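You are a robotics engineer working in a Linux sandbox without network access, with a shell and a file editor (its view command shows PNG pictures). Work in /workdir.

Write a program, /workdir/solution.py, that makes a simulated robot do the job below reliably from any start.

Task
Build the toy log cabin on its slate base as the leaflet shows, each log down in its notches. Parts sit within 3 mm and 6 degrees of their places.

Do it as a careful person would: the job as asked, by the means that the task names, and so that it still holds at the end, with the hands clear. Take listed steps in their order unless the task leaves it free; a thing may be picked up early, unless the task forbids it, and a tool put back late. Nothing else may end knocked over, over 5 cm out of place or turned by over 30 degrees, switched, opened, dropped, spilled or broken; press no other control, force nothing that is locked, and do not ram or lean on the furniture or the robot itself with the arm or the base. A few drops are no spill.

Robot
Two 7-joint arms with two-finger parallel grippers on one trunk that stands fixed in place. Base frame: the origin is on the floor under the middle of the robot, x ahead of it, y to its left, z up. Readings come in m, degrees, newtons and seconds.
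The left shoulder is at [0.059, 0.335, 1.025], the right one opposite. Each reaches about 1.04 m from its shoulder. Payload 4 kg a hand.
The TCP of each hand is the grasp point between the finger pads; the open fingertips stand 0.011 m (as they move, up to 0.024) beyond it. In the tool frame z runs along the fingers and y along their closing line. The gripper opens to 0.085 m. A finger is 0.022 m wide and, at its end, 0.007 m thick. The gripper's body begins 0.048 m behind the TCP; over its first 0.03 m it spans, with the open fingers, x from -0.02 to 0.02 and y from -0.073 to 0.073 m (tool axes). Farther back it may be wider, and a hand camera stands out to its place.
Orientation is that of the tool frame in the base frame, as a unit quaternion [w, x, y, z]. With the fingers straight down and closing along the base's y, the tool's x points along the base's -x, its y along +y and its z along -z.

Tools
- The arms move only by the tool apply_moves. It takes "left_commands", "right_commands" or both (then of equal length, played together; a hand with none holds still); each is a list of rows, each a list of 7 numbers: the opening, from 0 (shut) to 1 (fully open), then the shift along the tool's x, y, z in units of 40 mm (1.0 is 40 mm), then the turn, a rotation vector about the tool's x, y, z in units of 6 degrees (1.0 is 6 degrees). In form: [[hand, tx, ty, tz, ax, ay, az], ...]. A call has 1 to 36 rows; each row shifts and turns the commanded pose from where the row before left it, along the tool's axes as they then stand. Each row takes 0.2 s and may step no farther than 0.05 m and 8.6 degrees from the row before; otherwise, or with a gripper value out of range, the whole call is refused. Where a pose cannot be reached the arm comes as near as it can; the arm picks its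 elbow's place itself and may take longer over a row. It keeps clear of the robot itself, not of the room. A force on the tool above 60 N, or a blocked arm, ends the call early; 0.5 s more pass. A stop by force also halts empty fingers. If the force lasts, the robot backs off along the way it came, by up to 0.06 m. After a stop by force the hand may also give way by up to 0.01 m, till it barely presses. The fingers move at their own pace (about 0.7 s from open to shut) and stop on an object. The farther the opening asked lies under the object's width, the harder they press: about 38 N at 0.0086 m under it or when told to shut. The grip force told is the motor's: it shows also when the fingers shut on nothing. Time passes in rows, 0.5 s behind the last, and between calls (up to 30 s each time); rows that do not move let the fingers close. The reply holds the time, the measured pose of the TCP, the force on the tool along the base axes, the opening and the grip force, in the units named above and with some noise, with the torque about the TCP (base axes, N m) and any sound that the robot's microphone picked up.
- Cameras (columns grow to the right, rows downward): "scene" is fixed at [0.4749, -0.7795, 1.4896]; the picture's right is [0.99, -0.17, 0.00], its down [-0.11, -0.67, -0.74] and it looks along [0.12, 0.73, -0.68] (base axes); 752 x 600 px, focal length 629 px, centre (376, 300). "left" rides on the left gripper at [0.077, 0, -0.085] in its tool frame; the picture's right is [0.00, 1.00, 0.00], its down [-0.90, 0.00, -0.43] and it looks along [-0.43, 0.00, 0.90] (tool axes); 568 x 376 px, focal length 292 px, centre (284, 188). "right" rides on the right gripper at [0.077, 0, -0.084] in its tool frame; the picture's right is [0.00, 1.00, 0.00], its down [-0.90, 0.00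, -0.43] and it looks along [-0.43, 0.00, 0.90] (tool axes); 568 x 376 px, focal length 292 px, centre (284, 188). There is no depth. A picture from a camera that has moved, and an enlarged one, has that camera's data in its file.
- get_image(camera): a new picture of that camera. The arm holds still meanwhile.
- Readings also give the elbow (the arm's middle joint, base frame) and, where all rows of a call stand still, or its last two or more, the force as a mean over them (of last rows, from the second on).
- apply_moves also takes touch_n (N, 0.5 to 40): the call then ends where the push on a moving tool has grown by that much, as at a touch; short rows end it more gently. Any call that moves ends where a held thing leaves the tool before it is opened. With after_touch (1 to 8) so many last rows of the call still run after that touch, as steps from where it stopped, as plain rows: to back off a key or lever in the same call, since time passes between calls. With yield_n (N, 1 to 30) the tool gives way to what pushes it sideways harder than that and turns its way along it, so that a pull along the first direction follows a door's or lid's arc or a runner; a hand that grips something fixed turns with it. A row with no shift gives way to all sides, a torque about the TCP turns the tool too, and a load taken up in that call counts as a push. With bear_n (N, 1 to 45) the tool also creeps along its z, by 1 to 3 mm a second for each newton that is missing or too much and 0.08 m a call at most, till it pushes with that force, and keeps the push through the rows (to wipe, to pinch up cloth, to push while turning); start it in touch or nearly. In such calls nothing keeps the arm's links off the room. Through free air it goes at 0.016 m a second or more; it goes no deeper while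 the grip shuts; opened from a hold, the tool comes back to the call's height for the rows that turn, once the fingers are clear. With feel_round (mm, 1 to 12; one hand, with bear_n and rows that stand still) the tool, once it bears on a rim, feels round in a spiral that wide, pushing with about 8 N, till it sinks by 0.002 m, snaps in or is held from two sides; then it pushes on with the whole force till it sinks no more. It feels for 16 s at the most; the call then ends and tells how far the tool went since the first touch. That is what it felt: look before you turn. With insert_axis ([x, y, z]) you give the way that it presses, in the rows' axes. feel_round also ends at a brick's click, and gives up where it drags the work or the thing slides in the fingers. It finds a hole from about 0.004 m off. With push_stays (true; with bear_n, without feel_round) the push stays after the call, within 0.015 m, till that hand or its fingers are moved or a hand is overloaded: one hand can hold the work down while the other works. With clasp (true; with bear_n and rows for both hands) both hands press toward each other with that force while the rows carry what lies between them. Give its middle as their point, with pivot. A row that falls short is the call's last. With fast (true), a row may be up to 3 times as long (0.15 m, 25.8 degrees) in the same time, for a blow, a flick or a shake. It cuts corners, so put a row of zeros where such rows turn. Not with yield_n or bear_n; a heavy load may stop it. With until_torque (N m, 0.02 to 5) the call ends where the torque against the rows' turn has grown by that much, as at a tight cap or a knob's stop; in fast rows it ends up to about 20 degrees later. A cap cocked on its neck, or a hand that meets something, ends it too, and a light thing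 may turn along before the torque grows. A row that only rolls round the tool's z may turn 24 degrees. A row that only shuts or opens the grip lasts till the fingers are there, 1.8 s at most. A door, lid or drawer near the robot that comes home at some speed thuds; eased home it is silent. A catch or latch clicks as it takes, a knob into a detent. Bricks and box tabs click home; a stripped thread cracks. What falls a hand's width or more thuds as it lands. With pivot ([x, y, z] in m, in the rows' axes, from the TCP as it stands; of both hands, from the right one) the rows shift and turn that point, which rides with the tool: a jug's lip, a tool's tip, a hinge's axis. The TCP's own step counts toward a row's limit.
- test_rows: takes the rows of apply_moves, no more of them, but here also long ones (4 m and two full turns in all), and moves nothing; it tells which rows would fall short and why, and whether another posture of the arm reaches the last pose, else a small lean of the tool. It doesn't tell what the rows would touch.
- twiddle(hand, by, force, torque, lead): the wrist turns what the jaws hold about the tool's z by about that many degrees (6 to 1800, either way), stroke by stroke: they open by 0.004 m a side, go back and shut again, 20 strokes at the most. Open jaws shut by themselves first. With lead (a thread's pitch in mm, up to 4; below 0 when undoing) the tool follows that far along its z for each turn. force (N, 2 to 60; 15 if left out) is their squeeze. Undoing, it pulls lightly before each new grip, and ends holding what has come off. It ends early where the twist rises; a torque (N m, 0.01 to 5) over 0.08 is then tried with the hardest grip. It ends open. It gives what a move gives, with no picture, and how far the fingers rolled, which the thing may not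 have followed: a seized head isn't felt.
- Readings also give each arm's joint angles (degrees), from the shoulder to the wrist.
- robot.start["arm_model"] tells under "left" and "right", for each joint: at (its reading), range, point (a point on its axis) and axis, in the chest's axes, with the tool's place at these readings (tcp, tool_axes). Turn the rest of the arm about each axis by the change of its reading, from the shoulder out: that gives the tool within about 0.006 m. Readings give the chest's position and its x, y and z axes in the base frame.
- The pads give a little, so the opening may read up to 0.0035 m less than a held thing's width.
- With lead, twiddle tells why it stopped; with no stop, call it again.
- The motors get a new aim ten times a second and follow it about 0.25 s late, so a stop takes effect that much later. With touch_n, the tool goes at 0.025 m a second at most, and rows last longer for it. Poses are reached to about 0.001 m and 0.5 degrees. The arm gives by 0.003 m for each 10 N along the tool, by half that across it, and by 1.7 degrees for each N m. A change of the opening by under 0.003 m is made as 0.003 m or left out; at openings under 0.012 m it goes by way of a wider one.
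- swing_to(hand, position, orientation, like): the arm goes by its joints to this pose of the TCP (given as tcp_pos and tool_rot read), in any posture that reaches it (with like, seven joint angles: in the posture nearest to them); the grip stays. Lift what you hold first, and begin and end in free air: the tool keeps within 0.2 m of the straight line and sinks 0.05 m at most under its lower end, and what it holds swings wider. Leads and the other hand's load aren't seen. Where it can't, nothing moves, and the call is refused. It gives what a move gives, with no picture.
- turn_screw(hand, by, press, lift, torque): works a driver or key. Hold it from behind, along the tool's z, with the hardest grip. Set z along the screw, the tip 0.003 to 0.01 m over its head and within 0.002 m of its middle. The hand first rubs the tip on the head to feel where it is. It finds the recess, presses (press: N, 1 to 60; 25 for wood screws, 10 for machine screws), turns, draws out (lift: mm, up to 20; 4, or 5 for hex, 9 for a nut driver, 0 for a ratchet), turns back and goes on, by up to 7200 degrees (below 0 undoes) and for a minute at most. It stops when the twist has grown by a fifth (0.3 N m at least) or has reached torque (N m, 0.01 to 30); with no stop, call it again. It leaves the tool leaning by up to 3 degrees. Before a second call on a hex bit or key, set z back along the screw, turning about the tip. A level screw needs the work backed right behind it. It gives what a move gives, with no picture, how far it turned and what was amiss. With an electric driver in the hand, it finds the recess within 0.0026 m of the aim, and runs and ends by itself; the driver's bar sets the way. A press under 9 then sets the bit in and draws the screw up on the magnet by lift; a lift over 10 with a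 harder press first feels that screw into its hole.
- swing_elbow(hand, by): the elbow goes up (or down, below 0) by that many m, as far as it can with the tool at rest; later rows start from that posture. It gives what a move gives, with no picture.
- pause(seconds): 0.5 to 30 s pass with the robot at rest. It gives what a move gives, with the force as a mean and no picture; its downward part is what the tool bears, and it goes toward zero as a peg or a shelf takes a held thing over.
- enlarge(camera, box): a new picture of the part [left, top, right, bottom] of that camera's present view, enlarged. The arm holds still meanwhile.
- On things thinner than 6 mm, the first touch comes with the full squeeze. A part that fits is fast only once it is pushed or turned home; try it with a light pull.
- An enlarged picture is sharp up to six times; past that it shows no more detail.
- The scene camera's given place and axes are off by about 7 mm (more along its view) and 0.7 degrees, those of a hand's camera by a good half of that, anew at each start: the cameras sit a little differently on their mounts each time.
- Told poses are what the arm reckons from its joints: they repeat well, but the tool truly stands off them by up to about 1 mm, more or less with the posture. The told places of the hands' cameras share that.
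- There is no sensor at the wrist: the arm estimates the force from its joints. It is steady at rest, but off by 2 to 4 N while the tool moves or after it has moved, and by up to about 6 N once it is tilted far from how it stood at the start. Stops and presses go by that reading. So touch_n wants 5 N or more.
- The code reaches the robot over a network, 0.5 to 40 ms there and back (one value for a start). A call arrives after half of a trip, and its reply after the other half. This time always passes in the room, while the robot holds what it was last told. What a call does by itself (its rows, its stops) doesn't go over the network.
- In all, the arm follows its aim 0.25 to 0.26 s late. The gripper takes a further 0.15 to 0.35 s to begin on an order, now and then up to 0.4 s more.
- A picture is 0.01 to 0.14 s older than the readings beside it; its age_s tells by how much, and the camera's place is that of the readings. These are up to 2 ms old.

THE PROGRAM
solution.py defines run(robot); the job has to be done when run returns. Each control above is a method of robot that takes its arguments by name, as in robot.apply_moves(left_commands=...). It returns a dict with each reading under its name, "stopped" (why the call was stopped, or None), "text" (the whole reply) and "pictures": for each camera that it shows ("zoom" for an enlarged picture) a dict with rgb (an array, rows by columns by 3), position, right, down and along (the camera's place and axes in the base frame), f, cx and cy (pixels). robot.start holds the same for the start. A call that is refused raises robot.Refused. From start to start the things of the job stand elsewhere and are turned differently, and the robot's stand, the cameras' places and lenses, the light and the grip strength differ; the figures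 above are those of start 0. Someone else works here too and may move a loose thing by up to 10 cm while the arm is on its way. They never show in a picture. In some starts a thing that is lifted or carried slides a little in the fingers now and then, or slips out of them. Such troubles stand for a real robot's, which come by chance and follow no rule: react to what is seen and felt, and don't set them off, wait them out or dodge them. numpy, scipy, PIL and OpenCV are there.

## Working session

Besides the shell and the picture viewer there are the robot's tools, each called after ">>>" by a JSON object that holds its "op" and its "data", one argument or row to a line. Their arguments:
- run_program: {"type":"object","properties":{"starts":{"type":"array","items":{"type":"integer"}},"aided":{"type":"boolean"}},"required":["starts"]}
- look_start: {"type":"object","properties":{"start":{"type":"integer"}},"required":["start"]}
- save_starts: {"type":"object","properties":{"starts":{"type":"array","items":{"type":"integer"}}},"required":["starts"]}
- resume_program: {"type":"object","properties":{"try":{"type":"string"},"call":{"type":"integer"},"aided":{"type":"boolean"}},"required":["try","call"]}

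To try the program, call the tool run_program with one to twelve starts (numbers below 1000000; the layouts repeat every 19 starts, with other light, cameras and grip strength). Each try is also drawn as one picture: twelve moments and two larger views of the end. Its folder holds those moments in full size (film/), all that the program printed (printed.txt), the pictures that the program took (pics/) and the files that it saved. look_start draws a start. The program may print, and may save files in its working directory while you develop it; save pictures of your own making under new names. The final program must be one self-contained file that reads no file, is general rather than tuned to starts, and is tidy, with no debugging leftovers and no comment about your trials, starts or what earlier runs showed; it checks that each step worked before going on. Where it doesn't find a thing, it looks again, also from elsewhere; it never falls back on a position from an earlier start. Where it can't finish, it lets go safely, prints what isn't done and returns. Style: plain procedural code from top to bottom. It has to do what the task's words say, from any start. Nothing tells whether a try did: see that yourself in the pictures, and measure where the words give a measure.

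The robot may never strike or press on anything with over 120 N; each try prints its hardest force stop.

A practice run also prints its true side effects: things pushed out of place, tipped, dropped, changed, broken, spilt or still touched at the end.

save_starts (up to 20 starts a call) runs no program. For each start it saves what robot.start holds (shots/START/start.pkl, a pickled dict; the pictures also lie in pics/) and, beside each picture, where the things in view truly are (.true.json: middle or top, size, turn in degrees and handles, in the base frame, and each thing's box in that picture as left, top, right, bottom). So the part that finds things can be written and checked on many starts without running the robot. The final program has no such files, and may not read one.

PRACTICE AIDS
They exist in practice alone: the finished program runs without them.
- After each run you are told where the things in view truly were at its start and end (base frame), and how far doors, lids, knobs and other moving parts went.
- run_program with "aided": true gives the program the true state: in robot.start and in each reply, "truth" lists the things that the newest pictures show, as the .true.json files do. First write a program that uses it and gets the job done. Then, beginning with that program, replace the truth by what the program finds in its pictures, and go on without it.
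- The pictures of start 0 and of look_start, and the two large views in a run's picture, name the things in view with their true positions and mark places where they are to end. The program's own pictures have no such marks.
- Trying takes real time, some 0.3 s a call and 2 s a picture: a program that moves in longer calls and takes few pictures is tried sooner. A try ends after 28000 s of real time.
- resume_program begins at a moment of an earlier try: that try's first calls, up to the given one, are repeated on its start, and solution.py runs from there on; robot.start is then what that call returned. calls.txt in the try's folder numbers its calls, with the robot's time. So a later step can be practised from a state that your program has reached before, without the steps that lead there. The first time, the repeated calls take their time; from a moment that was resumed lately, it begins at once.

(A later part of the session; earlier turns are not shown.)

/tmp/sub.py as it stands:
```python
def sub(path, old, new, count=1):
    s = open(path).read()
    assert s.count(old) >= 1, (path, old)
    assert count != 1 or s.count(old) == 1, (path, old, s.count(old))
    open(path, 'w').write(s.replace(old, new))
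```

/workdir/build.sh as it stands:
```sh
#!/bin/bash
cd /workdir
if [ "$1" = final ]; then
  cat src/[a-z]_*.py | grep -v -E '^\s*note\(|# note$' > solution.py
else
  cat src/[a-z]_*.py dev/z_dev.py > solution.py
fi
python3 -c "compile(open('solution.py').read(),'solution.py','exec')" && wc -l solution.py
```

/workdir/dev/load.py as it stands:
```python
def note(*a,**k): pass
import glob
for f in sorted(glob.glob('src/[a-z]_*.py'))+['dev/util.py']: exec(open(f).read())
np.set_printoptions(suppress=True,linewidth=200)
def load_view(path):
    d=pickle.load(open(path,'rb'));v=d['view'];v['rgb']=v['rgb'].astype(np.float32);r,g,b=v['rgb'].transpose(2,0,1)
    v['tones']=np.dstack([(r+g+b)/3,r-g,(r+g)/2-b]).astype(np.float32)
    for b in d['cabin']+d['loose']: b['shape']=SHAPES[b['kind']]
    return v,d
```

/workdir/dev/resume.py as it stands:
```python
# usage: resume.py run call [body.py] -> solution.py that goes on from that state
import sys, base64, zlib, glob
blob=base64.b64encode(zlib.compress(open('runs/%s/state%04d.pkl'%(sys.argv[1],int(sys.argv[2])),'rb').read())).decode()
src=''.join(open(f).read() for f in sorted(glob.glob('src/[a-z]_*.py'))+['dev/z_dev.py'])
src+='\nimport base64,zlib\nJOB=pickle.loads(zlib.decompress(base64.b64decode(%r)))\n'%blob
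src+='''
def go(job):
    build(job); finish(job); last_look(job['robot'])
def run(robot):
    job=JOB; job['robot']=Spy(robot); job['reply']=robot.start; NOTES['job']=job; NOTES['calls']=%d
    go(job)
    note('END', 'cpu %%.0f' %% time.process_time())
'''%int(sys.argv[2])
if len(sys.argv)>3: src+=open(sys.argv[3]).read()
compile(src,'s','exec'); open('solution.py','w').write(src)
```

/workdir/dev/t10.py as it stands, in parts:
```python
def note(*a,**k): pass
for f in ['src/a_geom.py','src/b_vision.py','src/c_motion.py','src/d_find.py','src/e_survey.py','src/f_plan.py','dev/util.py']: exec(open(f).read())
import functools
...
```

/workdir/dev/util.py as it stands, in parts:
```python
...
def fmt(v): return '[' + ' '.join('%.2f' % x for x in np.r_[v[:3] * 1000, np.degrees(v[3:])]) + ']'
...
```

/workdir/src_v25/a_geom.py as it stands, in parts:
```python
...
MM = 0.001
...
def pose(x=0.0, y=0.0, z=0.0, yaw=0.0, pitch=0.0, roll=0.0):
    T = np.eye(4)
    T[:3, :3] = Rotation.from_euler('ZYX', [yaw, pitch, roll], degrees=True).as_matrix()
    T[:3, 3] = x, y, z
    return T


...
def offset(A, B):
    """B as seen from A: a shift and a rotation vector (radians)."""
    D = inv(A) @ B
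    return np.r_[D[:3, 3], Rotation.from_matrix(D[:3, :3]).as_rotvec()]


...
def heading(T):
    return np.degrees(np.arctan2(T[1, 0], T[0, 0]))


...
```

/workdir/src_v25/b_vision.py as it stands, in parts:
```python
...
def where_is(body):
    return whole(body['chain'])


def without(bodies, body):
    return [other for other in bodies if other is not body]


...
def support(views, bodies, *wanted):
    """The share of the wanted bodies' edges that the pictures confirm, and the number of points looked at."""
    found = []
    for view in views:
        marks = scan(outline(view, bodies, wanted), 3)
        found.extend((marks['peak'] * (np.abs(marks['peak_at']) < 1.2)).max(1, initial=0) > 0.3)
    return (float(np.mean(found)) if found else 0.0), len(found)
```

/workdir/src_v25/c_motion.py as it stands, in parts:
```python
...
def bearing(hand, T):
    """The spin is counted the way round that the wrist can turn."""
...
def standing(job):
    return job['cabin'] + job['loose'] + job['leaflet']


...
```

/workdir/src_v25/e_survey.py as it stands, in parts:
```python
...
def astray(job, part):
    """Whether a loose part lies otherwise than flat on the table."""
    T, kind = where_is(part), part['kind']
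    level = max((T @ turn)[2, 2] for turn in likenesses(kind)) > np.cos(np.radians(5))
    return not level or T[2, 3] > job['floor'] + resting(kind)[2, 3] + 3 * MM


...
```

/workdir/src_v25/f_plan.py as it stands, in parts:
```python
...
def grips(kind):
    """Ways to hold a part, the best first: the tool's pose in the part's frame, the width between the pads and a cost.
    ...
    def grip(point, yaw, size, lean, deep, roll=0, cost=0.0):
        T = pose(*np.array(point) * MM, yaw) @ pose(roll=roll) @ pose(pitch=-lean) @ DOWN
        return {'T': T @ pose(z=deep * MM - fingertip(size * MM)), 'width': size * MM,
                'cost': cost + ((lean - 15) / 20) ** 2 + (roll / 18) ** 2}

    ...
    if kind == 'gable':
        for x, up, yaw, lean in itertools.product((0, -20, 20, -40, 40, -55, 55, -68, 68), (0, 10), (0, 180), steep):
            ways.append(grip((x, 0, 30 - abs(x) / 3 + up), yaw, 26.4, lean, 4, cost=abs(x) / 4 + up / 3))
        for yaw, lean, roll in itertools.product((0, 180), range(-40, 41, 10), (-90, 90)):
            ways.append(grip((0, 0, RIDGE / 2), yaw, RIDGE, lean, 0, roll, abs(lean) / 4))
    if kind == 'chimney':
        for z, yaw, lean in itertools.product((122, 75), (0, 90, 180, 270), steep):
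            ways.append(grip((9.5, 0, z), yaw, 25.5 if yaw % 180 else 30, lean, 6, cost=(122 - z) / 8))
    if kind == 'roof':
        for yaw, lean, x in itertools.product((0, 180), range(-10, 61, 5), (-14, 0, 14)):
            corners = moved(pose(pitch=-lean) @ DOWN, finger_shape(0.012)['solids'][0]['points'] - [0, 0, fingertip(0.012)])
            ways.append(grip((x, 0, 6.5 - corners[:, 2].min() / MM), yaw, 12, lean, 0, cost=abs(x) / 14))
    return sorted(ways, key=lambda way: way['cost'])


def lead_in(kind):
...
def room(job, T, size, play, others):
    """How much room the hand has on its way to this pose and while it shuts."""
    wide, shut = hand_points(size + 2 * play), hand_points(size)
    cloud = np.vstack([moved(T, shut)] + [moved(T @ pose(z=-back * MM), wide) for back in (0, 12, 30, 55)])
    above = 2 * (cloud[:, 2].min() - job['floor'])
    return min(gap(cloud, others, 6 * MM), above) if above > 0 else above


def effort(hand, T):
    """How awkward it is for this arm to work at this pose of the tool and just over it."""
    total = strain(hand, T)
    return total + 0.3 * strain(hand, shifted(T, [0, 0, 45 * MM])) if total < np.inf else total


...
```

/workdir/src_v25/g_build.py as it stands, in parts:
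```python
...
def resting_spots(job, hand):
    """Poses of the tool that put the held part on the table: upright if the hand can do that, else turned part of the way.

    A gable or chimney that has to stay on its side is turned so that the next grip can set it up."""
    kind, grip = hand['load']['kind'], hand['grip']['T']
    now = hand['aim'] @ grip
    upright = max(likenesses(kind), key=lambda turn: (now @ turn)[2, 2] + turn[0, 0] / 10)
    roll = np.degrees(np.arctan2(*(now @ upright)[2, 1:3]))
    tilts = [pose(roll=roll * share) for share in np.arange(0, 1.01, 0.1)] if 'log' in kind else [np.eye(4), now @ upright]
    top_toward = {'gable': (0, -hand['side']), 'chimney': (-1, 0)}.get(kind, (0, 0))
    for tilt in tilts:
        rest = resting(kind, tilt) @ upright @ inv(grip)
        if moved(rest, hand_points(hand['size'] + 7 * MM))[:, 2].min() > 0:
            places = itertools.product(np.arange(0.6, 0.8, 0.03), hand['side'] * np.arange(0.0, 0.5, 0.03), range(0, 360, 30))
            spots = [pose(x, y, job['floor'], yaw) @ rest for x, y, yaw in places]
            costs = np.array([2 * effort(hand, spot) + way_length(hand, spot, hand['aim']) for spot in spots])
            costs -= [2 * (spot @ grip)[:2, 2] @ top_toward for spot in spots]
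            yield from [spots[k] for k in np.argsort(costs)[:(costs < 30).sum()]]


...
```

```bash
cd /workdir; python3 - <<'E'
exec(open('dev/sub.py').read())
sub('src/f_plan.py', """            ways.append(grip((x, 0, 6.5 - corners[:, 2].min() / MM), yaw, 12, lean, 0, cost=abs(x) / 14))
""", """            ways.append(grip((x, 0, 6.5 - corners[:, 2].min() / MM), yaw, 12, lean, 0, cost=abs(x) / 14))
        for side, (lean, roll) in itertools.product((-1, 1), ((0, 0), (30, 0), (55, 0), (60, 180), (50, 180), (40, 180))):
            ways.append(grip((0, side * 64, 2), -side * 90, 79, lean, 5, roll, 10 + (60 - lean) * roll / 360))
""")
sub('src/g_build.py', """    A gable or chimney that has to stay on its side is turned so that the next grip can set it up.\"\"\"""",
"""    A gable or chimney that has to stay on its side is turned so that the next grip can set it up.
    A roof panel that is held by its edges is stood on its far end, leaning so that it comes down with the ribs on top.\"\"\"""")
sub('src/g_build.py', """    top_toward = {""", """    if kind == 'roof':
        tilts = [pose(roll=side * angle) for angle in range(0, 81, 5) for side in (-1, 1)]
    top_toward = {""")
E
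./build.sh; for s in 031_start1/state0530 031_start5/state0587 031_start6/state0406; do python3 dev/t34.py runs/$s.pkl; done
```

```text
1686 solution.py
0.7825343608856201 front roof ('left', np.float64(115.0625), (array([6., 6., 6.]), array([  0.55,   0.11,   0.76,   1.5 , -60.14, -88.21]), array([  0.55,   0.11,   0.76,   1.5 , -60.14, -88.21])), False, '[-0.00 71.10 -2.10 46.72 46.72 -80.93]')
0.7641963958740234 front roof ('right', np.float64(10.653365959584786), (array([6., 6., 6.]), array([  0.72,  -0.07,   0.89,   3.02,  40.29, -94.35]), array([  0.72,  -0.07,   0.89,   3.02,  40.29, -94.35])), False, '[0.00 68.10 9.10 110.40 -110.40 29.58]')
0.7424252033233643 front roof None
```

```bash
cd /workdir; cat > dev/t48.py <<'E'
exec(open('dev/load.py').read())
import sys
job=pickle.load(open(sys.argv[1],'rb'))
for part in job['loose']:
    if part['kind']!='roof': continue
    print(fmt(offset(np.eye(4),where_is(part))), heading(where_is(part)), astray(job,part))
    others=without(standing(job),part)
    for way in grips('roof'):
        if way['width']<0.05: continue
        pick=where_is(part)@way['T']
        if pick[2,2]>0: continue
        print('%.1f'%way['cost'], bearing(job['hands'][0],pick).round(2), [round(effort(h,pick),1) for h in job['hands']], [round(room(job,pick,way['width'],p,others)*1e3,1) for p in (0.006,0.0025)])
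print([fmt(offset(np.eye(4),where_is(b))) for b in job['cabin'][:1]+job['leaflet']])
E
python3 dev/t48.py runs/031_start6/state0406.pkl
```

```text
[777.70 -188.25 754.48 -174.44 6.14 -0.07] -4.024969492796093 True
115.1 [  0.78  -0.12   0.76  -3.93 -54.41 -93.95] [inf, inf] [np.float64(-1.1), np.float64(-1.1)]
115.1 [ 0.77 -0.26  0.75  4.52 65.29 85.88] [inf, inf] [np.float64(-19.8), np.float64(-19.8)]
118.1 [  0.78  -0.12   0.76  -3.24 -44.44 -93.96] [inf, inf] [np.float64(-2.6), np.float64(-2.6)]
118.1 [ 0.77 -0.26  0.75  3.79 55.32 85.9 ] [inf, 8.3] [np.float64(-9.4), np.float64(-9.4)]
121.6 [  0.78  -0.12   0.77  -2.55 -34.46 -93.98] [inf, inf] [np.float64(-8.1), np.float64(-8.1)]
121.6 [ 0.77 -0.26  0.75  3.08 45.34 85.91] [inf, 3.3] [np.float64(-8.3), np.float64(-8.3)]
['[719.71 51.09 756.85 0.00 -0.00 -101.23]', '[943.80 -73.77 740.70 0.00 0.00 13.00]']
```

View /workdir/runs/031_start6/v070.jpg

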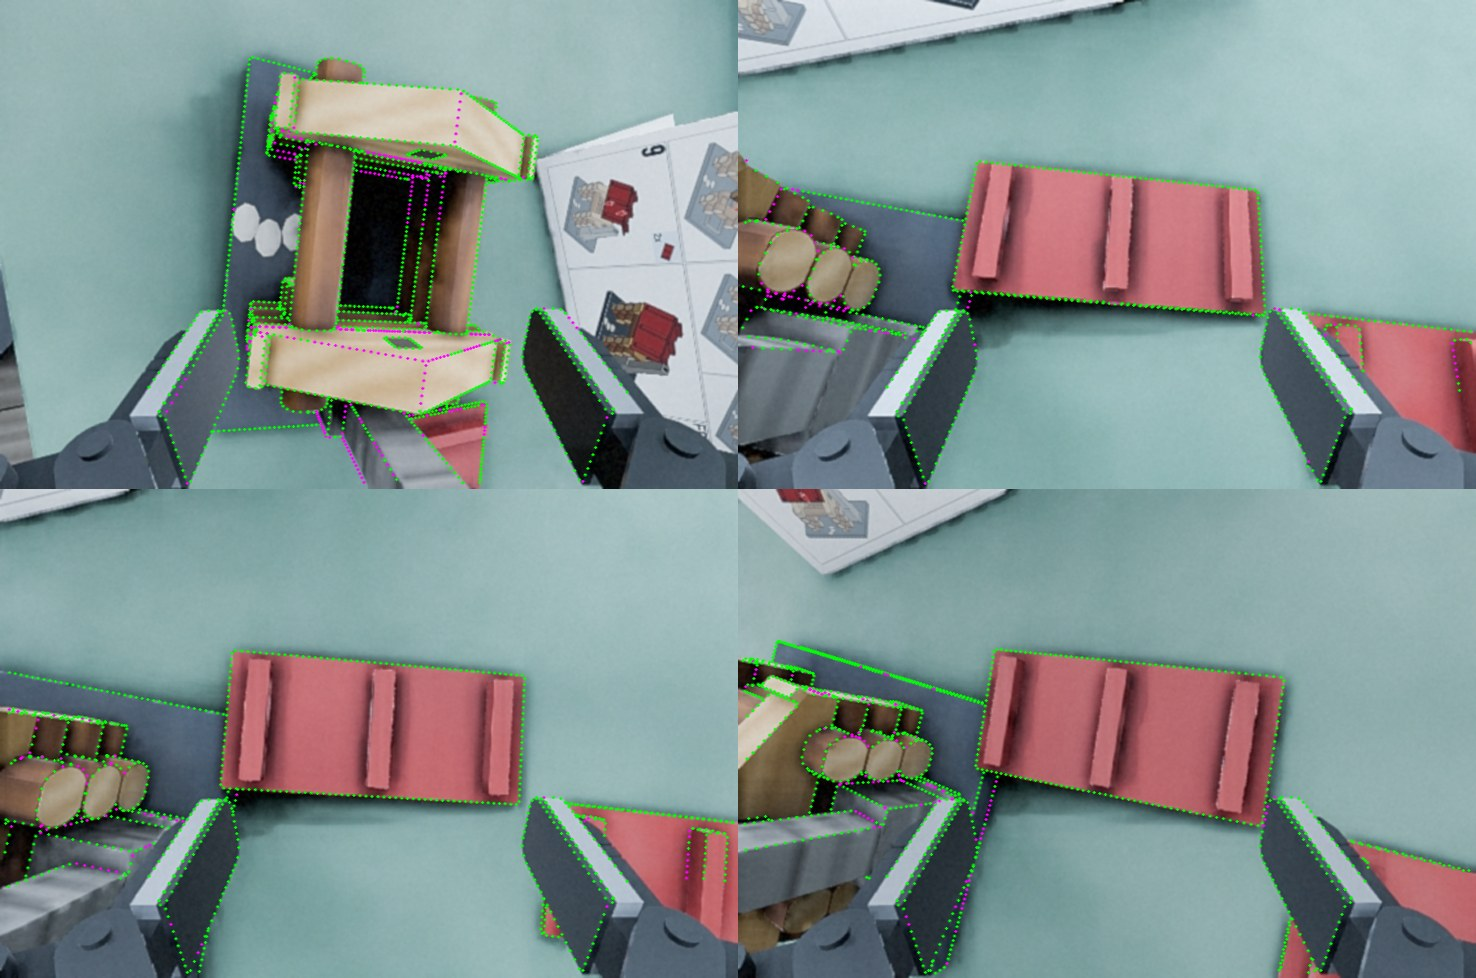

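```bash
cd /workdir; cat src/d_find.py; cat dev/t31.py
```

```text
# ---------------------------------------------------------------- finding things on the table

PLAIN, PALE, WOOD, RED, GREY, BLUE, HIDDEN = range(7)
COLOUR_OF = {'log': WOOD, 'gable': WOOD, 'roof': RED, 'stone': GREY, 'slate': BLUE}
CELL = 2 * MM
GRID_X, GRID_Y = np.arange(0.44, 1.0, CELL), np.arange(-0.66, 0.66, CELL)
MOUNT_LEEWAY = spread(3, 3, 7, 0.4, 0.4, 0.4)
LEVELS = np.array([2, 12, 22, 40, 90, 130]) * MM


def sort_colours(view, known=(), sought=None):
    """Sorts the pixels by how their hue differs from the commonest, which is the table's.

    Known things are left out. A gable that is sought shows in front of logs by its paler wood."""
    r, g, b = np.log(cv2.GaussianBlur(view['rgb'], (0, 0), 1.0) + 8).transpose(2, 0, 1)
    red, yellow = r - g, g - b
    colours = np.full(red.shape, PLAIN, np.uint8)
    rows = view['size'][1] * 2 // 3
    counts, reds, yellows = np.histogram2d(red[:rows].ravel(), yellow[:rows].ravel(), 100, [[-1, 1], [-1, 1]])
    counts = cv2.GaussianBlur(counts, (0, 0), 1.5) * (reds[:-1, None] < yellows[None, :-1] - 0.12)
    i, j = np.unravel_index(counts.argmax(), counts.shape)
    vividness = np.clip((yellows[j] - reds[i]) / 0.28, 0.6, 1.2)
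    red, yellow = (red - reds[i] - 0.01) / vividness, yellow - yellows[j] - 0.01
    colours[red > 0.06] = PALE
    colours[(red > 0.09) & (yellow < -0.12 * red)] = GREY
    colours[(yellow < -0.09) & (yellow < -1.1 * red) & (yellow < 0.8 * red)] = BLUE
    colours[(red > 0.17) & (yellow > 0.0)] = WOOD
    colours[(red > 0.5) & (yellow < 0.11 * red)] = RED
    table = np.median(g[:rows][colours[:rows] == PLAIN])
    colours[(colours == WOOD) & (r < table - 1.0)] = HIDDEN
    gable = (colours == WOOD) & (red < 0.46 + 0.19 * yellow) & (sought == 'gable')
    to_camera = inv(whole(view['chain']))
    for body in [*known, *view['riders']]:
        for piece in body['shape']['solids']:
            cover = np.zeros(colours.shape, np.uint8)
            corners = pixels(view, moved(to_camera @ where_is(body), piece['points']))
            cv2.fillConvexPoly(cover, cv2.convexHull(corners.round().astype(np.int32)), 1)
            if piece['paint'] in COLOUR_OF:
                cover &= (colours == COLOUR_OF[piece['paint']]) | (colours == PALE)
            else:
                cover = cv2.dilate(cover, np.ones((15, 15), np.uint8))
            colours[(cover > 0) & ~(gable & (piece['paint'] == 'log'))] = HIDDEN
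    view['colours'] = colours


def colours_at(views, z, stride=1):
    """The colour that each view shows at each cell of a level grid at this height."""
    x, y = np.meshgrid(GRID_X[::stride], GRID_Y[::stride])
    points = np.dstack([x, y, np.full(x.shape, z)])
    seen = []
    for view in views:
        at = pixels(view, moved(inv(whole(view['chain'])), points)).astype(np.float32)
        seen.append(cv2.remap(view['colours'], at, None, cv2.INTER_NEAREST, borderValue=HIDDEN))
    return np.array(seen)


def table_height(views):
    """The views agree best on where wood is at the height of the logs' middles."""
    heights, agreement = np.arange(0.6, 0.9, 4 * MM), []
    for z in heights:
        seen = colours_at(views, z, 3)
        wood, looks = (seen == WOOD).sum(0), (seen != HIDDEN).sum(0)
        agreement.append((wood * (wood - 1)).sum() / max(1, (wood * (looks - 1)).sum()))
    return heights[np.argmax(agreement)] - LOG_HEIGHT / 2 * MM


def evidence(views, floor):
    """For each level and colour, a map from 1 (all views show it there) to -1 (it is not there)."""
    maps = {}
    for level in LEVELS:
        seen = colours_at(views, floor + level)
        looks = (seen != HIDDEN).sum(0)
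        for colour in (WOOD, RED, GREY, BLUE):
            maps[level, colour] = np.maximum((3 * (seen == colour).sum(0) - 2 * looks) / np.maximum(looks, 1), -1).astype(np.float32)
    return maps


def resting(kind, T=np.eye(4)):
    """The pose in which a part turned like this rests on a level floor, its middle over the origin."""
    points = moved(T, SHAPES[kind]['points'])
    low, high = points.min(0), points.max(0)
    return shifted(T, -np.r_[(low + high)[:2] / 2, low[2]])


def likely_poses(maps, floor, kind, count):
    """Slides the part's level sections over the maps at every heading and returns the best poses."""
    rest = resting(kind)
    radius = np.linalg.norm(moved(rest, SHAPES[kind]['points'])[:, :2], axis=1).max()
    half = int(radius / CELL) + 6
    x, y = np.meshgrid(*[np.arange(-half, half + 1) * CELL] * 2)
    stencils, total = {}, 0
    for level, colour in maps:
        solids = [piece for piece in SHAPES[kind]['solids'] if COLOUR_OF.get(piece['paint']) == colour]
        points = moved(inv(rest), np.c_[x.ravel(), y.ravel(), np.full(x.size, level)])
        inside = (distances(points, solids) < 0.1 * MM).reshape(x.shape).astype(np.float32) if solids else 0 * x
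        if inside.any():
            ring = cv2.dilate(inside, np.ones((9, 9))) - cv2.dilate(inside, np.ones((3, 3)))
            stencils[level, colour] = inside - 0.5 * ring * inside.sum() / ring.sum()
            total += 1.5 * inside.sum()
    turn = 360 if kind in ('base', 'chimney') else 180
    yaws = np.linspace(0, turn, int(np.radians(turn) * radius / (8 * MM)) + 1, endpoint=False)
    best, best_yaw = np.full((len(GRID_Y), len(GRID_X)), -9.0), np.zeros((len(GRID_Y), len(GRID_X)))
    for yaw in yaws:
        warp = cv2.getRotationMatrix2D((half, half), -yaw, 1)
        score = sum(cv2.filter2D(maps[key], -1, cv2.warpAffine(stencil, warp, x.shape)) for key, stencil in stencils.items())
        best_yaw[score > best], best = yaw, np.maximum(best, score)
    rows, columns = np.nonzero((best == cv2.dilate(best, np.ones((11, 11)))) & (best > 0.3 * total))
    order = np.argsort(-best[rows, columns])[:count]
    return [pose(GRID_X[j], GRID_Y[i], floor, best_yaw[i, j]) @ rest for i, j in zip(rows[order], columns[order])]


def showing(views, body, most=3):
    """The views that show the body nearest to their middles."""
    def off_centre(view):
        seen = moved(inv(whole(view['chain'])) @ where_is(body), body['shape']['points'].mean(0))
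        return np.abs((pixels(view, seen) - view['centre'] * [1, 0.7]) / view['centre'] / [1, 0.7]).max()

    return [view for view in sorted(views, key=off_centre)[:most] if off_centre(view) < 1.2]


def slide_to_fit(views, others, body, reaches, leeway=spread(8, 8, 1.5, 0, 0, 8)):
    """Fits a body that lies about as it is thought to. Returns how well the pictures confirm it."""
    fit(views, others + [body], [body], [(body['chain'][0], where_is(body), leeway)], reaches)
    return support(views, others + [body], body)[0]


def overlaps(body, others):
    pieces = [piece['points'] for piece in body['shape']['solids']]
    core = np.vstack([points + (points.mean(0) - points) * share for points in pieces for share in (0.45, 0.7, 0.9)])
    return gap(moved(where_is(body), core), others, 1 * MM) <= 0


def telling_share(kind):
    """The share of its edges that shows a part for sure. A log must show more, for it looks much the same when rolled."""
    return 0.78 if 'log' in kind else 0.65


def detect(views, maps, floor, known, kind, count, least):
    """Up to so many more things of this kind that lie flat, and whose edges the pictures confirm at least by that share."""
    found, tries = [], 0
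    for T in likely_poses(maps, floor, kind, 60):
        body = make_body(kind, T)
        nearest = showing(views, body)
        if not nearest or overlaps(body, known + found):
            continue
        turns = (0, 180) if kind == 'base' else (0, 90, 180, 270) if kind == 'chimney' else (0,)
        guesses = [make_body(kind, T @ inv(resting(kind)) @ pose(yaw=turn) @ resting(kind)) for turn in turns]
        shares = [slide_to_fit(nearest, known + found, guess, (7, 4, 2)) for guess in guesses]
        body, tries = guesses[np.argmax(shares)], tries + 1
        note('detect', kind, np.round(shares, 2), quiet=True)
        if max(shares) > least and not overlaps(body, known + found):
            found.append(body)
        if len(found) == count or tries > count + 8:
            break
    return found


def stray_poses(views, floor, known, kind, count):
    """The poses, of any height and turn, in which a part best covers a patch of colour that no known thing accounts for."""
    solids, corners, random = SHAPES[kind]['solids'], SHAPES[kind]['points'], np.random.default_rng(0)
    layers = [colours_at(views, floor + z * CELL, 2) for z in range(-4, 100, 2)]
    votes = np.array([2.0 * (seen == COLOUR_OF[solids[0]['paint']]).sum(0) - (seen != HIDDEN).sum(0) for seen in layers]).T
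    votes[:, :, :2] = -len(views)
    origin = np.array([GRID_X[0], GRID_Y[0], floor - 4 * CELL])

    def cells(points):
        return tuple(np.clip(((points - origin) / (2 * CELL)).round().astype(int), 0, np.array(votes.shape) - 1).T)

    for body in known:
        points = random.uniform(body['shape']['points'].min(0), body['shape']['points'].max(0), (40000, 3))
        votes[cells(moved(where_is(body), points[distances(points, body['shape']['solids']) < -2 * MM]))] = -3
    seeds = np.argwhere(votes > 1)
    if not len(seeds):
        return []
    votes = gaussian_filter(np.maximum(votes, -3), 0.8)
    votes[[0, -1]] = votes[:, [0, -1]] = 0
    points = random.uniform(corners.min(0) - 16 * MM, corners.max(0) + 16 * MM, (9000, 3))
    apart = distances(points, solids)
    inside, around = points[apart < 0][:160], points[(apart > 9 * MM) & (apart < 16 * MM)][:80]
    points, weights, middle = np.vstack([inside, around]), np.repeat([1 / 160, -0.5 / 80], [160, 80]), inside.mean(0)

    def scores(places, turns):
        return votes[cells(places[:, None] + (points - middle) @ turns.as_matrix().transpose(0, 2, 1))].T @ weights

    places = origin + 2 * CELL * seeds[random.integers(len(seeds), size=30000)]
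    turns = Rotation.from_quat(random.normal(size=(len(places), 4)))
    best = np.argsort(-scores(places, turns))[:400]
    places, turns = places[best], turns[best].as_quat()
    score = scores(places, Rotation.from_quat(turns))
    for size in np.geomspace(1, 0.06, 150):
        trial = Rotation.from_rotvec(random.normal(0, 0.2 * size, places.shape)) * Rotation.from_quat(turns)
        spots = places + random.normal(0, 12 * MM * size, places.shape)
        gain = scores(spots, trial) - score
        places[gain > 0], turns[gain > 0], score = spots[gain > 0], trial.as_quat()[gain > 0], score + np.maximum(gain, 0)
    found = []
    for k in np.argsort(-score)[:(score > 0.5 * score.max()).sum()]:
        T = nudge(np.r_[places[k], Rotation.from_quat(turns[k]).as_rotvec()]) @ pose(*-middle)
        if 'log' in kind:
            T = pose(*T[:3, 3], heading(T), -np.degrees(np.arcsin(T[2, 0])))
        if not any(close(T @ turn, other, 12 * MM, 15) for other in found for turn in likenesses(kind)):
            found.append(T)
    return found[:count]


def tumble_to_fit(views, others, body):
    """Fits a body that may lie any way, from several starts. Returns how well the pictures confirm it."""
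    rolls, shifts = [pose(roll=roll) for roll in range(0, 180, 30)], [pose(x=x * MM) for x in (-24, -12, 12, 24)]
    spins = [pose(x=5 * MM, yaw=yaw) @ pose(x=-5 * MM) for yaw in range(0, 360, 45)] if body['kind'] == 'chimney' else [pose()]
    best, share = where_is(body), 0.0
    for changes in (rolls, shifts, rolls) if 'log' in body['kind'] else (spins, [pose()]):
        for start in [best @ change for change in changes] if share < 0.9 else []:
            body['chain'] = [link(start)]
            fit(views, others + [body], [body], [(body['chain'][0], start, spread(8, 6, 6, 12, 6, 6))], (12, 7, 4, 2))
            now = support(views, others + [body], body)[0]
            if now > share:
                best, share = where_is(body), now
    body['chain'] = [link(best)]
    return share


def proves_rolled(views, others, body):
    """A log looks much the same when it rests on its side, so one that is not quite confirmed is tried at other turns."""
    share, twin = support(views, others + [body], body)[0], make_body(body['kind'], where_is(body))
    if 'log' not in body['kind'] or not 0.5 < share < 0.93 or tumble_to_fit(views, others, twin) < max(share + 0.04, 0.85):
        return False
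    if any(close(where_is(body) @ turn, where_is(twin), 0.03, 15) for turn in likenesses(body['kind'])):
        return False
    note('STRAY rolled', body['kind'], '%.2f' % share, fmt(offset(where_is(body), where_is(twin))))
    body['chain'] = twin['chain']
    return True


def calibrate_on_fingers(hand, views):
    """Finds how the camera sits on the hand from where the fingers show, starting from ever farther guesses."""
    fingers, free, results = [view['riders'][0] for view in views], [(hand['mount'], hand['told'], MOUNT_LEEWAY)], []
    for steps in sorted(itertools.product(range(-4, 5), range(-4, 5), range(-3, 4)), key=np.linalg.norm)[:400]:
        hand['mount']['T'] = hand['told'] @ pose(*np.multiply(steps, [3, 3, 7]) * MM)
        fit(views, [], fingers, free, (14, 7, 3))
        results.append((support(views, [], *fingers)[0], hand['mount']['T']))
        if results[-1][0] > 0.9:
            break
    note('fingers', len(results), '%.2f' % max(result[0] for result in results), quiet=True)
    hand['mount']['T'] = max(results, key=lambda result: result[0])[1]
# t31.py pkl kind [nviews]: stray search on recorded views
exec(open('dev/load.py').read())
import sys,time
d=pickle.load(open(sys.argv[1],'rb')); kind=sys.argv[2]
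views=d['views'][:int(sys.argv[3])] if len(sys.argv)>3 else d['views']
for v in views:
    v['rgb']=v['rgb'].astype(np.float32);r,g,b=v['rgb'].transpose(2,0,1); v['tones']=np.dstack([(r+g+b)/3,r-g,(r+g)/2-b]).astype(np.float32)
known=d['cabin']+d['loose']+d.get('leaflet',[])
for b in known: b['shape']=SHAPES[b['kind']]
for v in views: sort_colours(v,known,sys.argv[2])
t=time.time()
for T in stray_poses(views,d['floor'],known,kind,6):
    body=make_body(kind,T); sh=tumble_to_fit(showing(views[::-1],body,4),known,body)
    print(fmt(offset(np.eye(4),T)),'%.2f'%sh,fmt(offset(np.eye(4),where_is(body))))
print(time.time()-t, [(t['centre'],t['yaw'],t['tilt']) for t in d['truth'] or [] if t['name'].startswith(kind)])
```

```bash
cd /workdir; cat src/b_vision.py
```

```text
# ---------------------------------------------------------------- fitting models to pictures
#
# A link is one adjustable pose. A body is a shape at the end of a chain of links, and a view is a picture
# taken from the end of such a chain.

def link(T):
    return {'T': T.copy()}


def whole(chain):
    T = np.eye(4)
    for part in chain:
        T = T @ part['T']
    return T


def make_body(kind, T):
    return {'kind': kind, 'shape': SHAPES[kind], 'chain': [link(T)]}


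def where_is(body):
    return whole(body['chain'])


def without(bodies, body):
    return [other for other in bodies if other is not body]


def gap(points, bodies, enough=0.03):
    """The least distance from these points to the bodies, up to a limit."""
    least = enough
    for body in bodies:
        local, corners = moved(inv(where_is(body)), points), body['shape']['points']
        near = local[((local > corners.min(0) - least) & (local < corners.max(0) + least)).all(1)]
        if len(near):
            least = min(least, distances(near, body['shape']['solids']).min())
        if least <= 0:
            break
    return least


def camera_pose(picture):
    T = np.eye(4)
    T[:3, :3] = Rotation.from_matrix(np.c_[picture['right'], picture['down'], picture['along']]).as_matrix()
    T[:3, 3] = picture['position']
    return T


def make_view(picture, chain, riders=()):
    """The tones are brightness, red against green and yellow against blue. Riders are the hand and its load."""
    rgb = cv2.GaussianBlur(np.asarray(picture['rgb'], np.float32), (0, 0), 0.6)
    r, g, b = rgb.transpose(2, 0, 1)
    return {'rgb': rgb, 'tones': np.dstack([(r + g + b) / 3, r - g, (r + g) / 2 - b]).astype(np.float32), 'chain': chain,
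            'f': picture['f'], 'centre': np.array([picture['cx'], picture['cy']]) - 0.5,
            'size': np.array(rgb.shape[1::-1]), 'riders': list(riders)}


def pixels(view, seen):
    return view['centre'] + view['f'] * seen[..., :2] / np.maximum(seen[..., 2:], 0.01)


def tones_at(view, where):
    flat = where.reshape(-1, 2).astype(np.float32)
    grid = np.resize(flat, (-(-len(flat) // 1024) * 1024, 2)).reshape(-1, 1024, 2)
    values = cv2.remap(view['tones'], grid, None, cv2.INTER_LINEAR, borderMode=cv2.BORDER_REPLICATE)
    return values.reshape(-1, 3)[:len(flat)].reshape(*where.shape[:-1], 3)


def cast(view, bodies, where):
    """What the models put at these pixels: depth, surface normal, paint and the body's number."""
    rays = np.c_[(where - view['centre']) / view['f'], np.ones(len(where))]
    depth, normal = np.full(len(rays), 9.0), np.zeros((len(rays), 3))
    paint, owner = np.full(len(rays), 'table', 'U6'), np.full(len(rays), -1)
    to_camera = inv(whole(view['chain']))
    for number, body in enumerate(bodies):
        T = to_camera @ whole(body['chain'])
        eye = inv(T)[:3, 3]
        for piece in body['shape']['solids']:
            corners = pixels(view, moved(T, piece['points']))
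            near = np.flatnonzero(((where >= corners.min(0)) & (where <= corners.max(0))).all(1))
            if not len(near):
                continue
            normals = piece['planes'][:, :3] @ T[:3, :3].T
            rate = rays[near] @ normals.T
            reach = -(piece['planes'][:, :3] @ eye + piece['planes'][:, 3]) / np.where(np.abs(rate) < 1e-12, 1e-12, rate)
            enters = np.where(rate < 0, reach, -9.0)
            first = enters.max(1)
            hit = (first <= np.where(rate < 0, 9.0, reach).min(1)) & (first > 0) & (first < depth[near])
            near = near[hit]
            depth[near], normal[near] = first[hit], normals[enters[hit].argmax(1)]
            paint[near], owner[near] = piece['paint'], number
    return depth, normal, paint, owner


def outline(view, bodies, wanted):
    """The points on the wanted bodies' edges that should show as edges in this view."""
    bodies = bodies + view['riders']
    to_camera = inv(whole(view['chain']))
    rows = [np.zeros((0, 10))]
    for number, body in enumerate(bodies):
        if not any(body is other for other in wanted):
            continue
        T, edges = to_camera @ whole(body['chain']), body['shape']['edges']
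        seen = moved(T, edges[:, :3])
        faces = [(edges[:, k:k + 3] @ T[:3, :3].T * seen).sum(1) < 0 for k in (6, 9)]
        sharp = (edges[:, 6:9] * edges[:, 9:12]).sum(1) < 0.75
        at = pixels(view, seen)
        keep = ((faces[0] != faces[1]) | (faces[0] & sharp)) & (seen[:, 2] > 0.03)
        keep &= ((at > 3) & (at < view['size'] - 4)).all(1)
        along = pixels(view, seen + 1e-4 * edges[:, 3:6] @ T[:3, :3].T) - at
        length = np.linalg.norm(along, axis=1)
        keep &= length > 0.25e-4 * view['f'] / np.maximum(seen[:, 2], 1e-3)
        across = np.c_[-along[:, 1], along[:, 0]] / np.maximum(length, 1e-9)[:, None]
        rows.append(np.c_[np.full(len(at), number), edges[:, :3], at, across, seen[:, 2], np.zeros(len(at))][keep])
    rows = np.vstack(rows)
    at, across = rows[:, 4:6], rows[:, 6:8]
    hits = cast(view, bodies, np.vstack([at, at + 1.3 * across, at - 1.3 * across, at + 4 * across, at - 4 * across]))
    depth, normal, paint, _ = [part.reshape(5, len(at), *part.shape[1:]) for part in hits]
    rows[:, 9] = paint[1] != paint[2]
    differs = (paint[1] != paint[2]) | ((normal[1] * normal[2]).sum(1) < 0.75) | (np.abs(depth[1] - depth[2]) > 5 * MM)
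    hidden = (depth[0] < rows[:, 8] - 0.4 * MM) | ((paint == 'blind') & (depth < rows[:, 8])).any(0)
    rows = rows[differs & ~hidden]
    return {'view': view, 'bodies': bodies, 'owner': rows[:, 0].astype(int), 'local': rows[:, 1:4], 'at': rows[:, 4:6],
            'across': rows[:, 6:8], 'coloured': rows[:, 9] > 0}


def scan(marks, reach):
    """Adds how strong an edge the picture has across each mark, every half pixel, and the strongest peaks."""
    steps = np.arange(-reach - 1, reach + 1.01, 0.5)
    across = marks['across'][:, None, None]
    along = across[..., ::-1] * [1, -1]
    where = marks['at'][:, None, None] + steps[None, :, None, None] * across + np.arange(-2, 3)[None, None, :, None] * along
    tones = tones_at(marks['view'], where).mean(2) if len(where) else np.zeros((0, len(steps), 3))
    weights = np.where(marks['coloured'][:, None, None], [0.7, 2.0, 1.4], [1.0, 1.0, 0.7])
    strength = np.linalg.norm((tones[:, 2:] - tones[:, :-2]) * weights, axis=2)
    left, middle, right = strength[:, :-2], strength[:, 1:-1], strength[:, 2:]
    contrast = middle / (tones[:, 2:-2, 0] + 15)
    peaks = np.where((middle > left) & (middle >= right), contrast, 0.0)
    place = steps[2:-2] + 0.25 * np.clip((right - left) / np.maximum(2 * middle - left - right, 1e-9), -1, 1)
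    best = np.argsort(-peaks, axis=1)[:, :5]
    marks.update(steps=steps[2:-2], strength=clearness(contrast), peak_at=np.take_along_axis(place, best, 1),
                 peak=clearness(np.take_along_axis(peaks, best, 1)))
    return marks


def clearness(strength):
    return strength ** 2 / (strength ** 2 + 0.09 ** 2)


def slopes(marks, links):
    """Where the marks now lie along their scan lines, and how that changes with each link."""
    view = marks['view']
    camera = whole(view['chain'])
    world = np.zeros((len(marks['at']), 3))
    numbers = np.unique(marks['owner'])
    for number in numbers:
        mine = marks['owner'] == number
        world[mine] = moved(whole(marks['bodies'][number]['chain']), marks['local'][mine])
    seen = moved(inv(camera), world)
    now = ((pixels(view, seen) - marks['at']) * marks['across']).sum(1)
    pull = np.c_[marks['across'], -(marks['across'] * seen[:, :2]).sum(1) / seen[:, 2]] * (view['f'] / seen[:, 2:])
    pull = pull @ camera[:3, :3].T
    J = np.zeros((len(world), 6 * len(links)))
    chains = [(view['chain'], np.ones(len(world), bool), -1)]
    chains += [(marks['bodies'][number]['chain'], marks['owner'] == number, 1) for number in numbers]
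    for chain, mine, sign in chains:
        for depth, part in enumerate(chain):
            for k in [k for k, other in enumerate(links) if other is part]:
                T = whole(chain[:depth + 1])
                J[mine, 6 * k:6 * k + 3] += sign * pull[mine] @ T[:3, :3]
                J[mine, 6 * k + 3:6 * k + 6] += sign * np.cross(world[mine] - T[:3, 3], pull[mine]) @ T[:3, :3]
    return now, J


def fit(views, bodies, wanted, free, reaches=(6, 3)):
    """Adjusts the free links, given as (link, expected pose, spread), till the models' edges meet the pictures'.

    Returns the spread that is left for each link."""
    links = [item[0] for item in free]
    stiffness = 1 / np.maximum(np.concatenate([item[2] for item in free]), 1e-7) ** 2
    H = np.diag(stiffness)
    for reach in reaches:
        scans = [scan(outline(view, bodies, wanted), reach) for view in views]
        for width in np.geomspace(reach / 2, 0.7, 6):
            H = np.diag(stiffness)
            g = -stiffness * np.concatenate([offset(expected, part['T']) for part, expected, _ in free])
            for marks in scans:
                now, J = slopes(marks, links)
                miss = marks['peak_at'] - now[:, None]
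                share = marks['peak'] ** 2 * np.exp(-0.5 * (miss / width) ** 2)
                share /= share.sum(1, keepdims=True) + 0.15
                H += (J.T * share.sum(1)) @ J / 1.5 ** 2
                g += J.T @ (share * miss).sum(1) / 1.5 ** 2
            step = np.linalg.solve(H, g)
            for k, part in enumerate(links):
                part['T'] = part['T'] @ nudge(step[6 * k:6 * k + 6])
    return np.sqrt(np.diag(np.linalg.inv(H))).reshape(-1, 6)


def support(views, bodies, *wanted):
    """The share of the wanted bodies' edges that the pictures confirm, and the number of points looked at."""
    found = []
    for view in views:
        marks = scan(outline(view, bodies, wanted), 3)
        found.extend((marks['peak'] * (np.abs(marks['peak_at']) < 1.2)).max(1, initial=0) > 0.3)
    return (float(np.mean(found)) if found else 0.0), len(found)
```

```bash
cd /workdir; python3 - <<'E'
exec(open('dev/sub.py').read())
sub('src/d_find.py', """    \"\"\"Fits a body that may lie any way, from several starts. Returns how well the pictures confirm it.\"\"\"
""", """    \"\"\"Fits a body that may lie any way, from several starts. Returns how well the pictures confirm it.

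    A roof panel's bare outline fits either way up, so that counts for less than a fit that shows its ribs.\"\"\"
""")
sub('src/d_find.py', """    spins = [pose(x=5 * MM, yaw=yaw) @ pose(x=-5 * MM) for yaw in range(0, 360, 45)] if body['kind'] == 'chimney' else [pose()]
""", """    turns = {'chimney': [pose(x=5 * MM, yaw=yaw) @ pose(x=-5 * MM) for yaw in range(0, 360, 45)],
             'roof': [pose(), pose(z=4 * MM, roll=180)]}.get(body['kind'], [pose()])
""")
sub('src/d_find.py', "else (spins, [pose()]):", "else (turns, [pose()]):")
sub('src/d_find.py', """            now = support(views, others + [body], body)[0]
""", """            now = support(views, others + [body], body)[0] - 0.15 * (body['kind'] == 'roof' and where_is(body)[2, 2] < 0)
""")
E
./build.sh; python3 dev/t31.py runs/031_start6/v070.pkl roof;  python3 dev/t31.py runs/031_start1/v077.pkl roof; python3 dev/t31.py runs/031_start5/v076.pkl roof; grep -n "" runs/031_start6/calls.txt | sed -n '288,300p' | cut -c1-120; grep -n "STATE" runs/031_start6/notes.txt | tail -6
```

```text
1689 solution.py
[777.82 -184.91 743.99 -0.16 -1.07 -6.18] 0.94 [777.33 -187.86 749.90 5.29 -0.32 -4.02]
[777.09 -188.33 756.54 -177.83 6.84 9.51] 0.94 [777.33 -187.86 749.90 5.29 -0.31 -4.02]
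[775.66 -188.45 760.09 -174.56 6.38 33.11] 0.94 [777.32 -187.86 749.91 5.29 -0.27 -4.02]
[777.12 -183.80 750.12 2.07 14.92 -8.70] 0.94 [777.33 -187.86 749.90 5.29 -0.28 -4.02]
[774.44 -190.01 758.94 -178.27 3.67 -14.90] 0.94 [777.33 -187.86 749.90 5.29 -0.34 -4.02]
[776.15 -185.97 765.47 -166.78 3.81 62.76] 0.94 [777.33 -187.86 749.91 5.30 -0.23 -4.02]
5.002985000610352 []
[553.87 40.32 743.41 0.38 -3.18 4.07] 0.85 [552.97 39.43 755.77 179.95 2.48 -0.01]
[552.35 44.25 756.02 -3.37 172.36 -1.65] 0.85 [552.94 39.44 755.78 -2.47 179.94 -0.05]
[550.62 37.80 747.31 -18.23 1.22 -178.60] 0.85 [552.95 39.43 755.79 2.47 -179.93 0.05]
[553.94 43.78 758.11 3.57 -170.71 0.08] 0.85 [552.95 39.44 755.79 2.47 -179.94 0.06]
[553.09 37.90 750.98 -28.16 -1.86 177.47] 0.85 [552.96 39.43 755.76 -2.47 179.91 -0.04]
[550.92 42.88 759.44 0.30 157.05 -2.27] 0.85 [552.96 39.43 755.77 -2.47 179.88 -0.05]
6.091213703155518 []
[715.29 -82.44 824.83 69.92 -6.38 -6.83] 0.83 [715.49 -83.61 822.55 70.34 -2.47 -3.70]
[717.99 -80.85 823.28 66.83 4.89 6.58] 0.83 [715.49 -83.61 822.56 70.34 -2.48 -3.70]
[715.27 -93.89 819.78 -110.17 3.67 -0.32] 0.62 [714.89 -91.02 813.57 -108.28 4.00 -3.13]
[712.27 -83.52 828.90 70.19 -20.51 -15.27] 0.84 [715.49 -83.61 822.56 70.35 -2.48 -3.70]
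[715.31 -92.27 827.23 13.56 -137.15 -100.69] 0.53 [714.96 -88.87 822.16 5.16 144.06 103.56]
[714.79 -80.48 820.04 -26.23 95.08 -129.22] 0.46 [713.39 -78.21 806.14 -17.61 99.10 -141.26]
6.877021312713623 []
288:288 511.5 s apply_moves
289:289 511.5 s get_image
290:290 514.0 s apply_moves
291:291 514.0 s get_image
292:292 517.7 s apply_moves
293:293 517.7 s get_image
294:294 523.5 s apply_moves
295:295 523.5 s get_image
296:296 528.0 s apply_moves
297:297 532.0 s apply_moves
298:298 532.0 s get_image
299:299 537.8 s apply_moves
300:300 537.8 s get_image
215: 481 ~STATE back roof call 272
235: 538 ~STATE back roof call 300
262: 636 ~STATE back roof call 339
274: 664 ~STATE front roof call 354
293: 713 ~STATE front roof call 380
313: 771 ~STATE front roof call 406
```

```bash
cd /workdir; python3 dev/resume.py 031_start1 530
```

```text
(no output)
```

>>> {"op": "resume_program", "data": {
  "try": "031_start1",
  "call": 530,
  "aided": true
}}

```text
start 1: the program ran to its end; ended at 1289 s after 100 calls; force stops 0; side effects: none; picture: runs/032_start1/film.png
truly, at the start (base frame, m): slate base middle [0.718, 0.01, 0.754], turned -99.0 degrees; long log middle [0.775, 0.437, 0.752], turned -19.0 degrees; stub log middle [0.554, 0.183, 0.752], turned -94.0 degrees; stub log middle [0.561, 0.077, 0.752], turned -110.0 degrees; short log middle [0.541, 0.363, 0.752], turned -95.0 degrees; short log middle [0.607, 0.339, 0.752], turned -87.0 degrees; long log middle [0.838, 0.351, 0.752], turned -1.0 degrees; stub log middle [0.54, -0.02, 0.752], turned -86.0 degrees; stub log middle [0.529, -0.151, 0.752], turned -97.0 degrees; short log middle [0.536, -0.307, 0.752], turned -89.0 degrees; short log middle [0.599, -0.246, 0.752],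 turned -90.0 degrees; long log middle [0.75, 0.298, 0.752], turned -5.0 degrees; long log middle [0.754, 0.246, 0.752], turned 0.0 degrees; gable middle [0.737, -0.171, 0.768], turned -5.0 degrees; gable middle [0.727, -0.232, 0.768], turned 0.0 degrees; chimney middle [0.612, -0.394, 0.811], turned -17.0 degrees
truly, at the end (base frame, m): slate base middle [0.718, 0.01, 0.754], turned -99.0 degrees; long log middle [0.765, 0.018, 0.816], turned -99.0 degrees; stub log middle [0.686, 0.096, 0.792], turned -99.0 degrees; stub log middle [0.686, 0.096, 0.768], turned -99.0 degrees; short log middle [0.731, 0.089, 0.804], turned -9.0 degrees; short log middle [0.731, 0.089, 0.78], turned -9.0 degrees; long log middle [0.676, 0.032, 0.816], turned -99.0 degrees; short log middle [0.71, -0.04, 0.804], turned -9.0 degrees; short log middle [0.711, -0.04, 0.78], turned -9.0 degrees; long log middle [0.765, 0.018, 0.792], turned -99.0 degrees; long log middle [0.765, 0.017, 0.768], turned -99.0 degrees; gable middle [0.731, 0.089, 0.844], turned -9.0 degrees; gable middle [0.711, -0.039, 0.844], turned 171.0 degrees; chimney middle [0.706, -0.077, 0.827], turned -99.0 degrees; roof panel middle [0.681, 0.029, 0.861], turned 81.0 degrees; roof panel middle [0.76, 0.019, 0.861], turned -99.0 degrees
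```

```bash
cd /workdir; grep -v '~' runs/032_start1/notes.txt | cut -c1-200; cat runs/032_start1/printed.txt | tail -2; python3 dev/resume.py 031_start5 587
```

```text
1070 PLAN front roof left 115.1 [6. 6. 6.] [  0.55   0.11   0.76   1.5  -60.14 -88.21] [  0.55   0.11   0.76   1.5  -60.14 -88.21] ASIDE 
1074 pre 0.99 tool [1.0 -0.7 0.3 -0.0 -0.0 -0.0] part [0.0 -0.0 -0.0 -0.1 -0.1 0.1] #1
1080 grip 0.0788 [-3.1, -0.7, 1.0] [0.8 -0.0 0.5 0.5 0.3 -0.4] 
1089 ASIDE roof [599.6 266.1 816.4 0.4 -90.3 -155.1] 
1093 aside 0.085 
1144 survey {} 0.7398 
1144 PLAN front roof left 1.0 [6. 6. 6.] [ 0.59  0.24  0.77 10.    0.11  0.63] [ 0.67  0.03  0.88 37.56 -5.77 -8.74]  
1159 pre 0.97 tool [-0.0 0.0 0.2 0.0 -0.0 -0.0] part [0.0 0.0 -0.0 -0.0 -0.0 0.0] #2
1165 grip 0.0 [-1.8, 1.0, -0.3] [0.3 0.4 0.1 -0.2 -0.3 -0.4] 
1167 blocked [0.2 0.3 0.1 -0.2 -0.3 -0.4] 
1218 survey {} 0.7398 
1218 PLAN front roof left 1.1 [6. 6. 6.] [ 0.63  0.28  0.77 10.    0.18  1.03] [ 0.67  0.03  0.88 37.56 -5.79 -8.76]  
1233 pre 0.97 tool [0.1 0.1 0.2 0.1 -0.1 0.0] part [0.0 0.0 -0.1 0.0 -0.0 0.1] #3
1238 grip 0.0121 [-1.5, 0.7, -0.5] [-1.1 0.1 0.4 -0.2 -0.2 -0.6] 
1242 load 1 0.85 0.80 tool [0.3 0.1 -0.2 -0.1 0.0 -0.1] grip [-0.6 0.2 -0.6 0.4 0.2 0.6] #4
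1245 load 1 0.88 0.84 tool [0.2 0.0 -0.2 -0.1 0.0 -0.1] grip [-0.0 -0.0 0.0 -0.0 -0.1 0.0] #5
1250 ready [-1.7  0.3  9.9] [28.4, 39.7, -6.6, 94.2, 61.2, 20.7, -77.8] 
1250 touch [-1.7  0.6  1.1] [-2.3, -0.3, -0.6] 
1250 held [1.7 -0.6 1.2 -0.2 0.2 0.7] [-2.3, -0.3, -0.6] 
1255 seat front roof [0.1 1.0 0.1 0.2 0.0 0.1] worst 0.38 
1255 confirm 0.97 #6
1271 short [-4.4 1.5 -0.2 -0.3 -0.2 -0.7] [-68.2, 15.1, -64.7, 103.7, 14.5, 55.5, -1.5] 
1288 END cpu 30 
```

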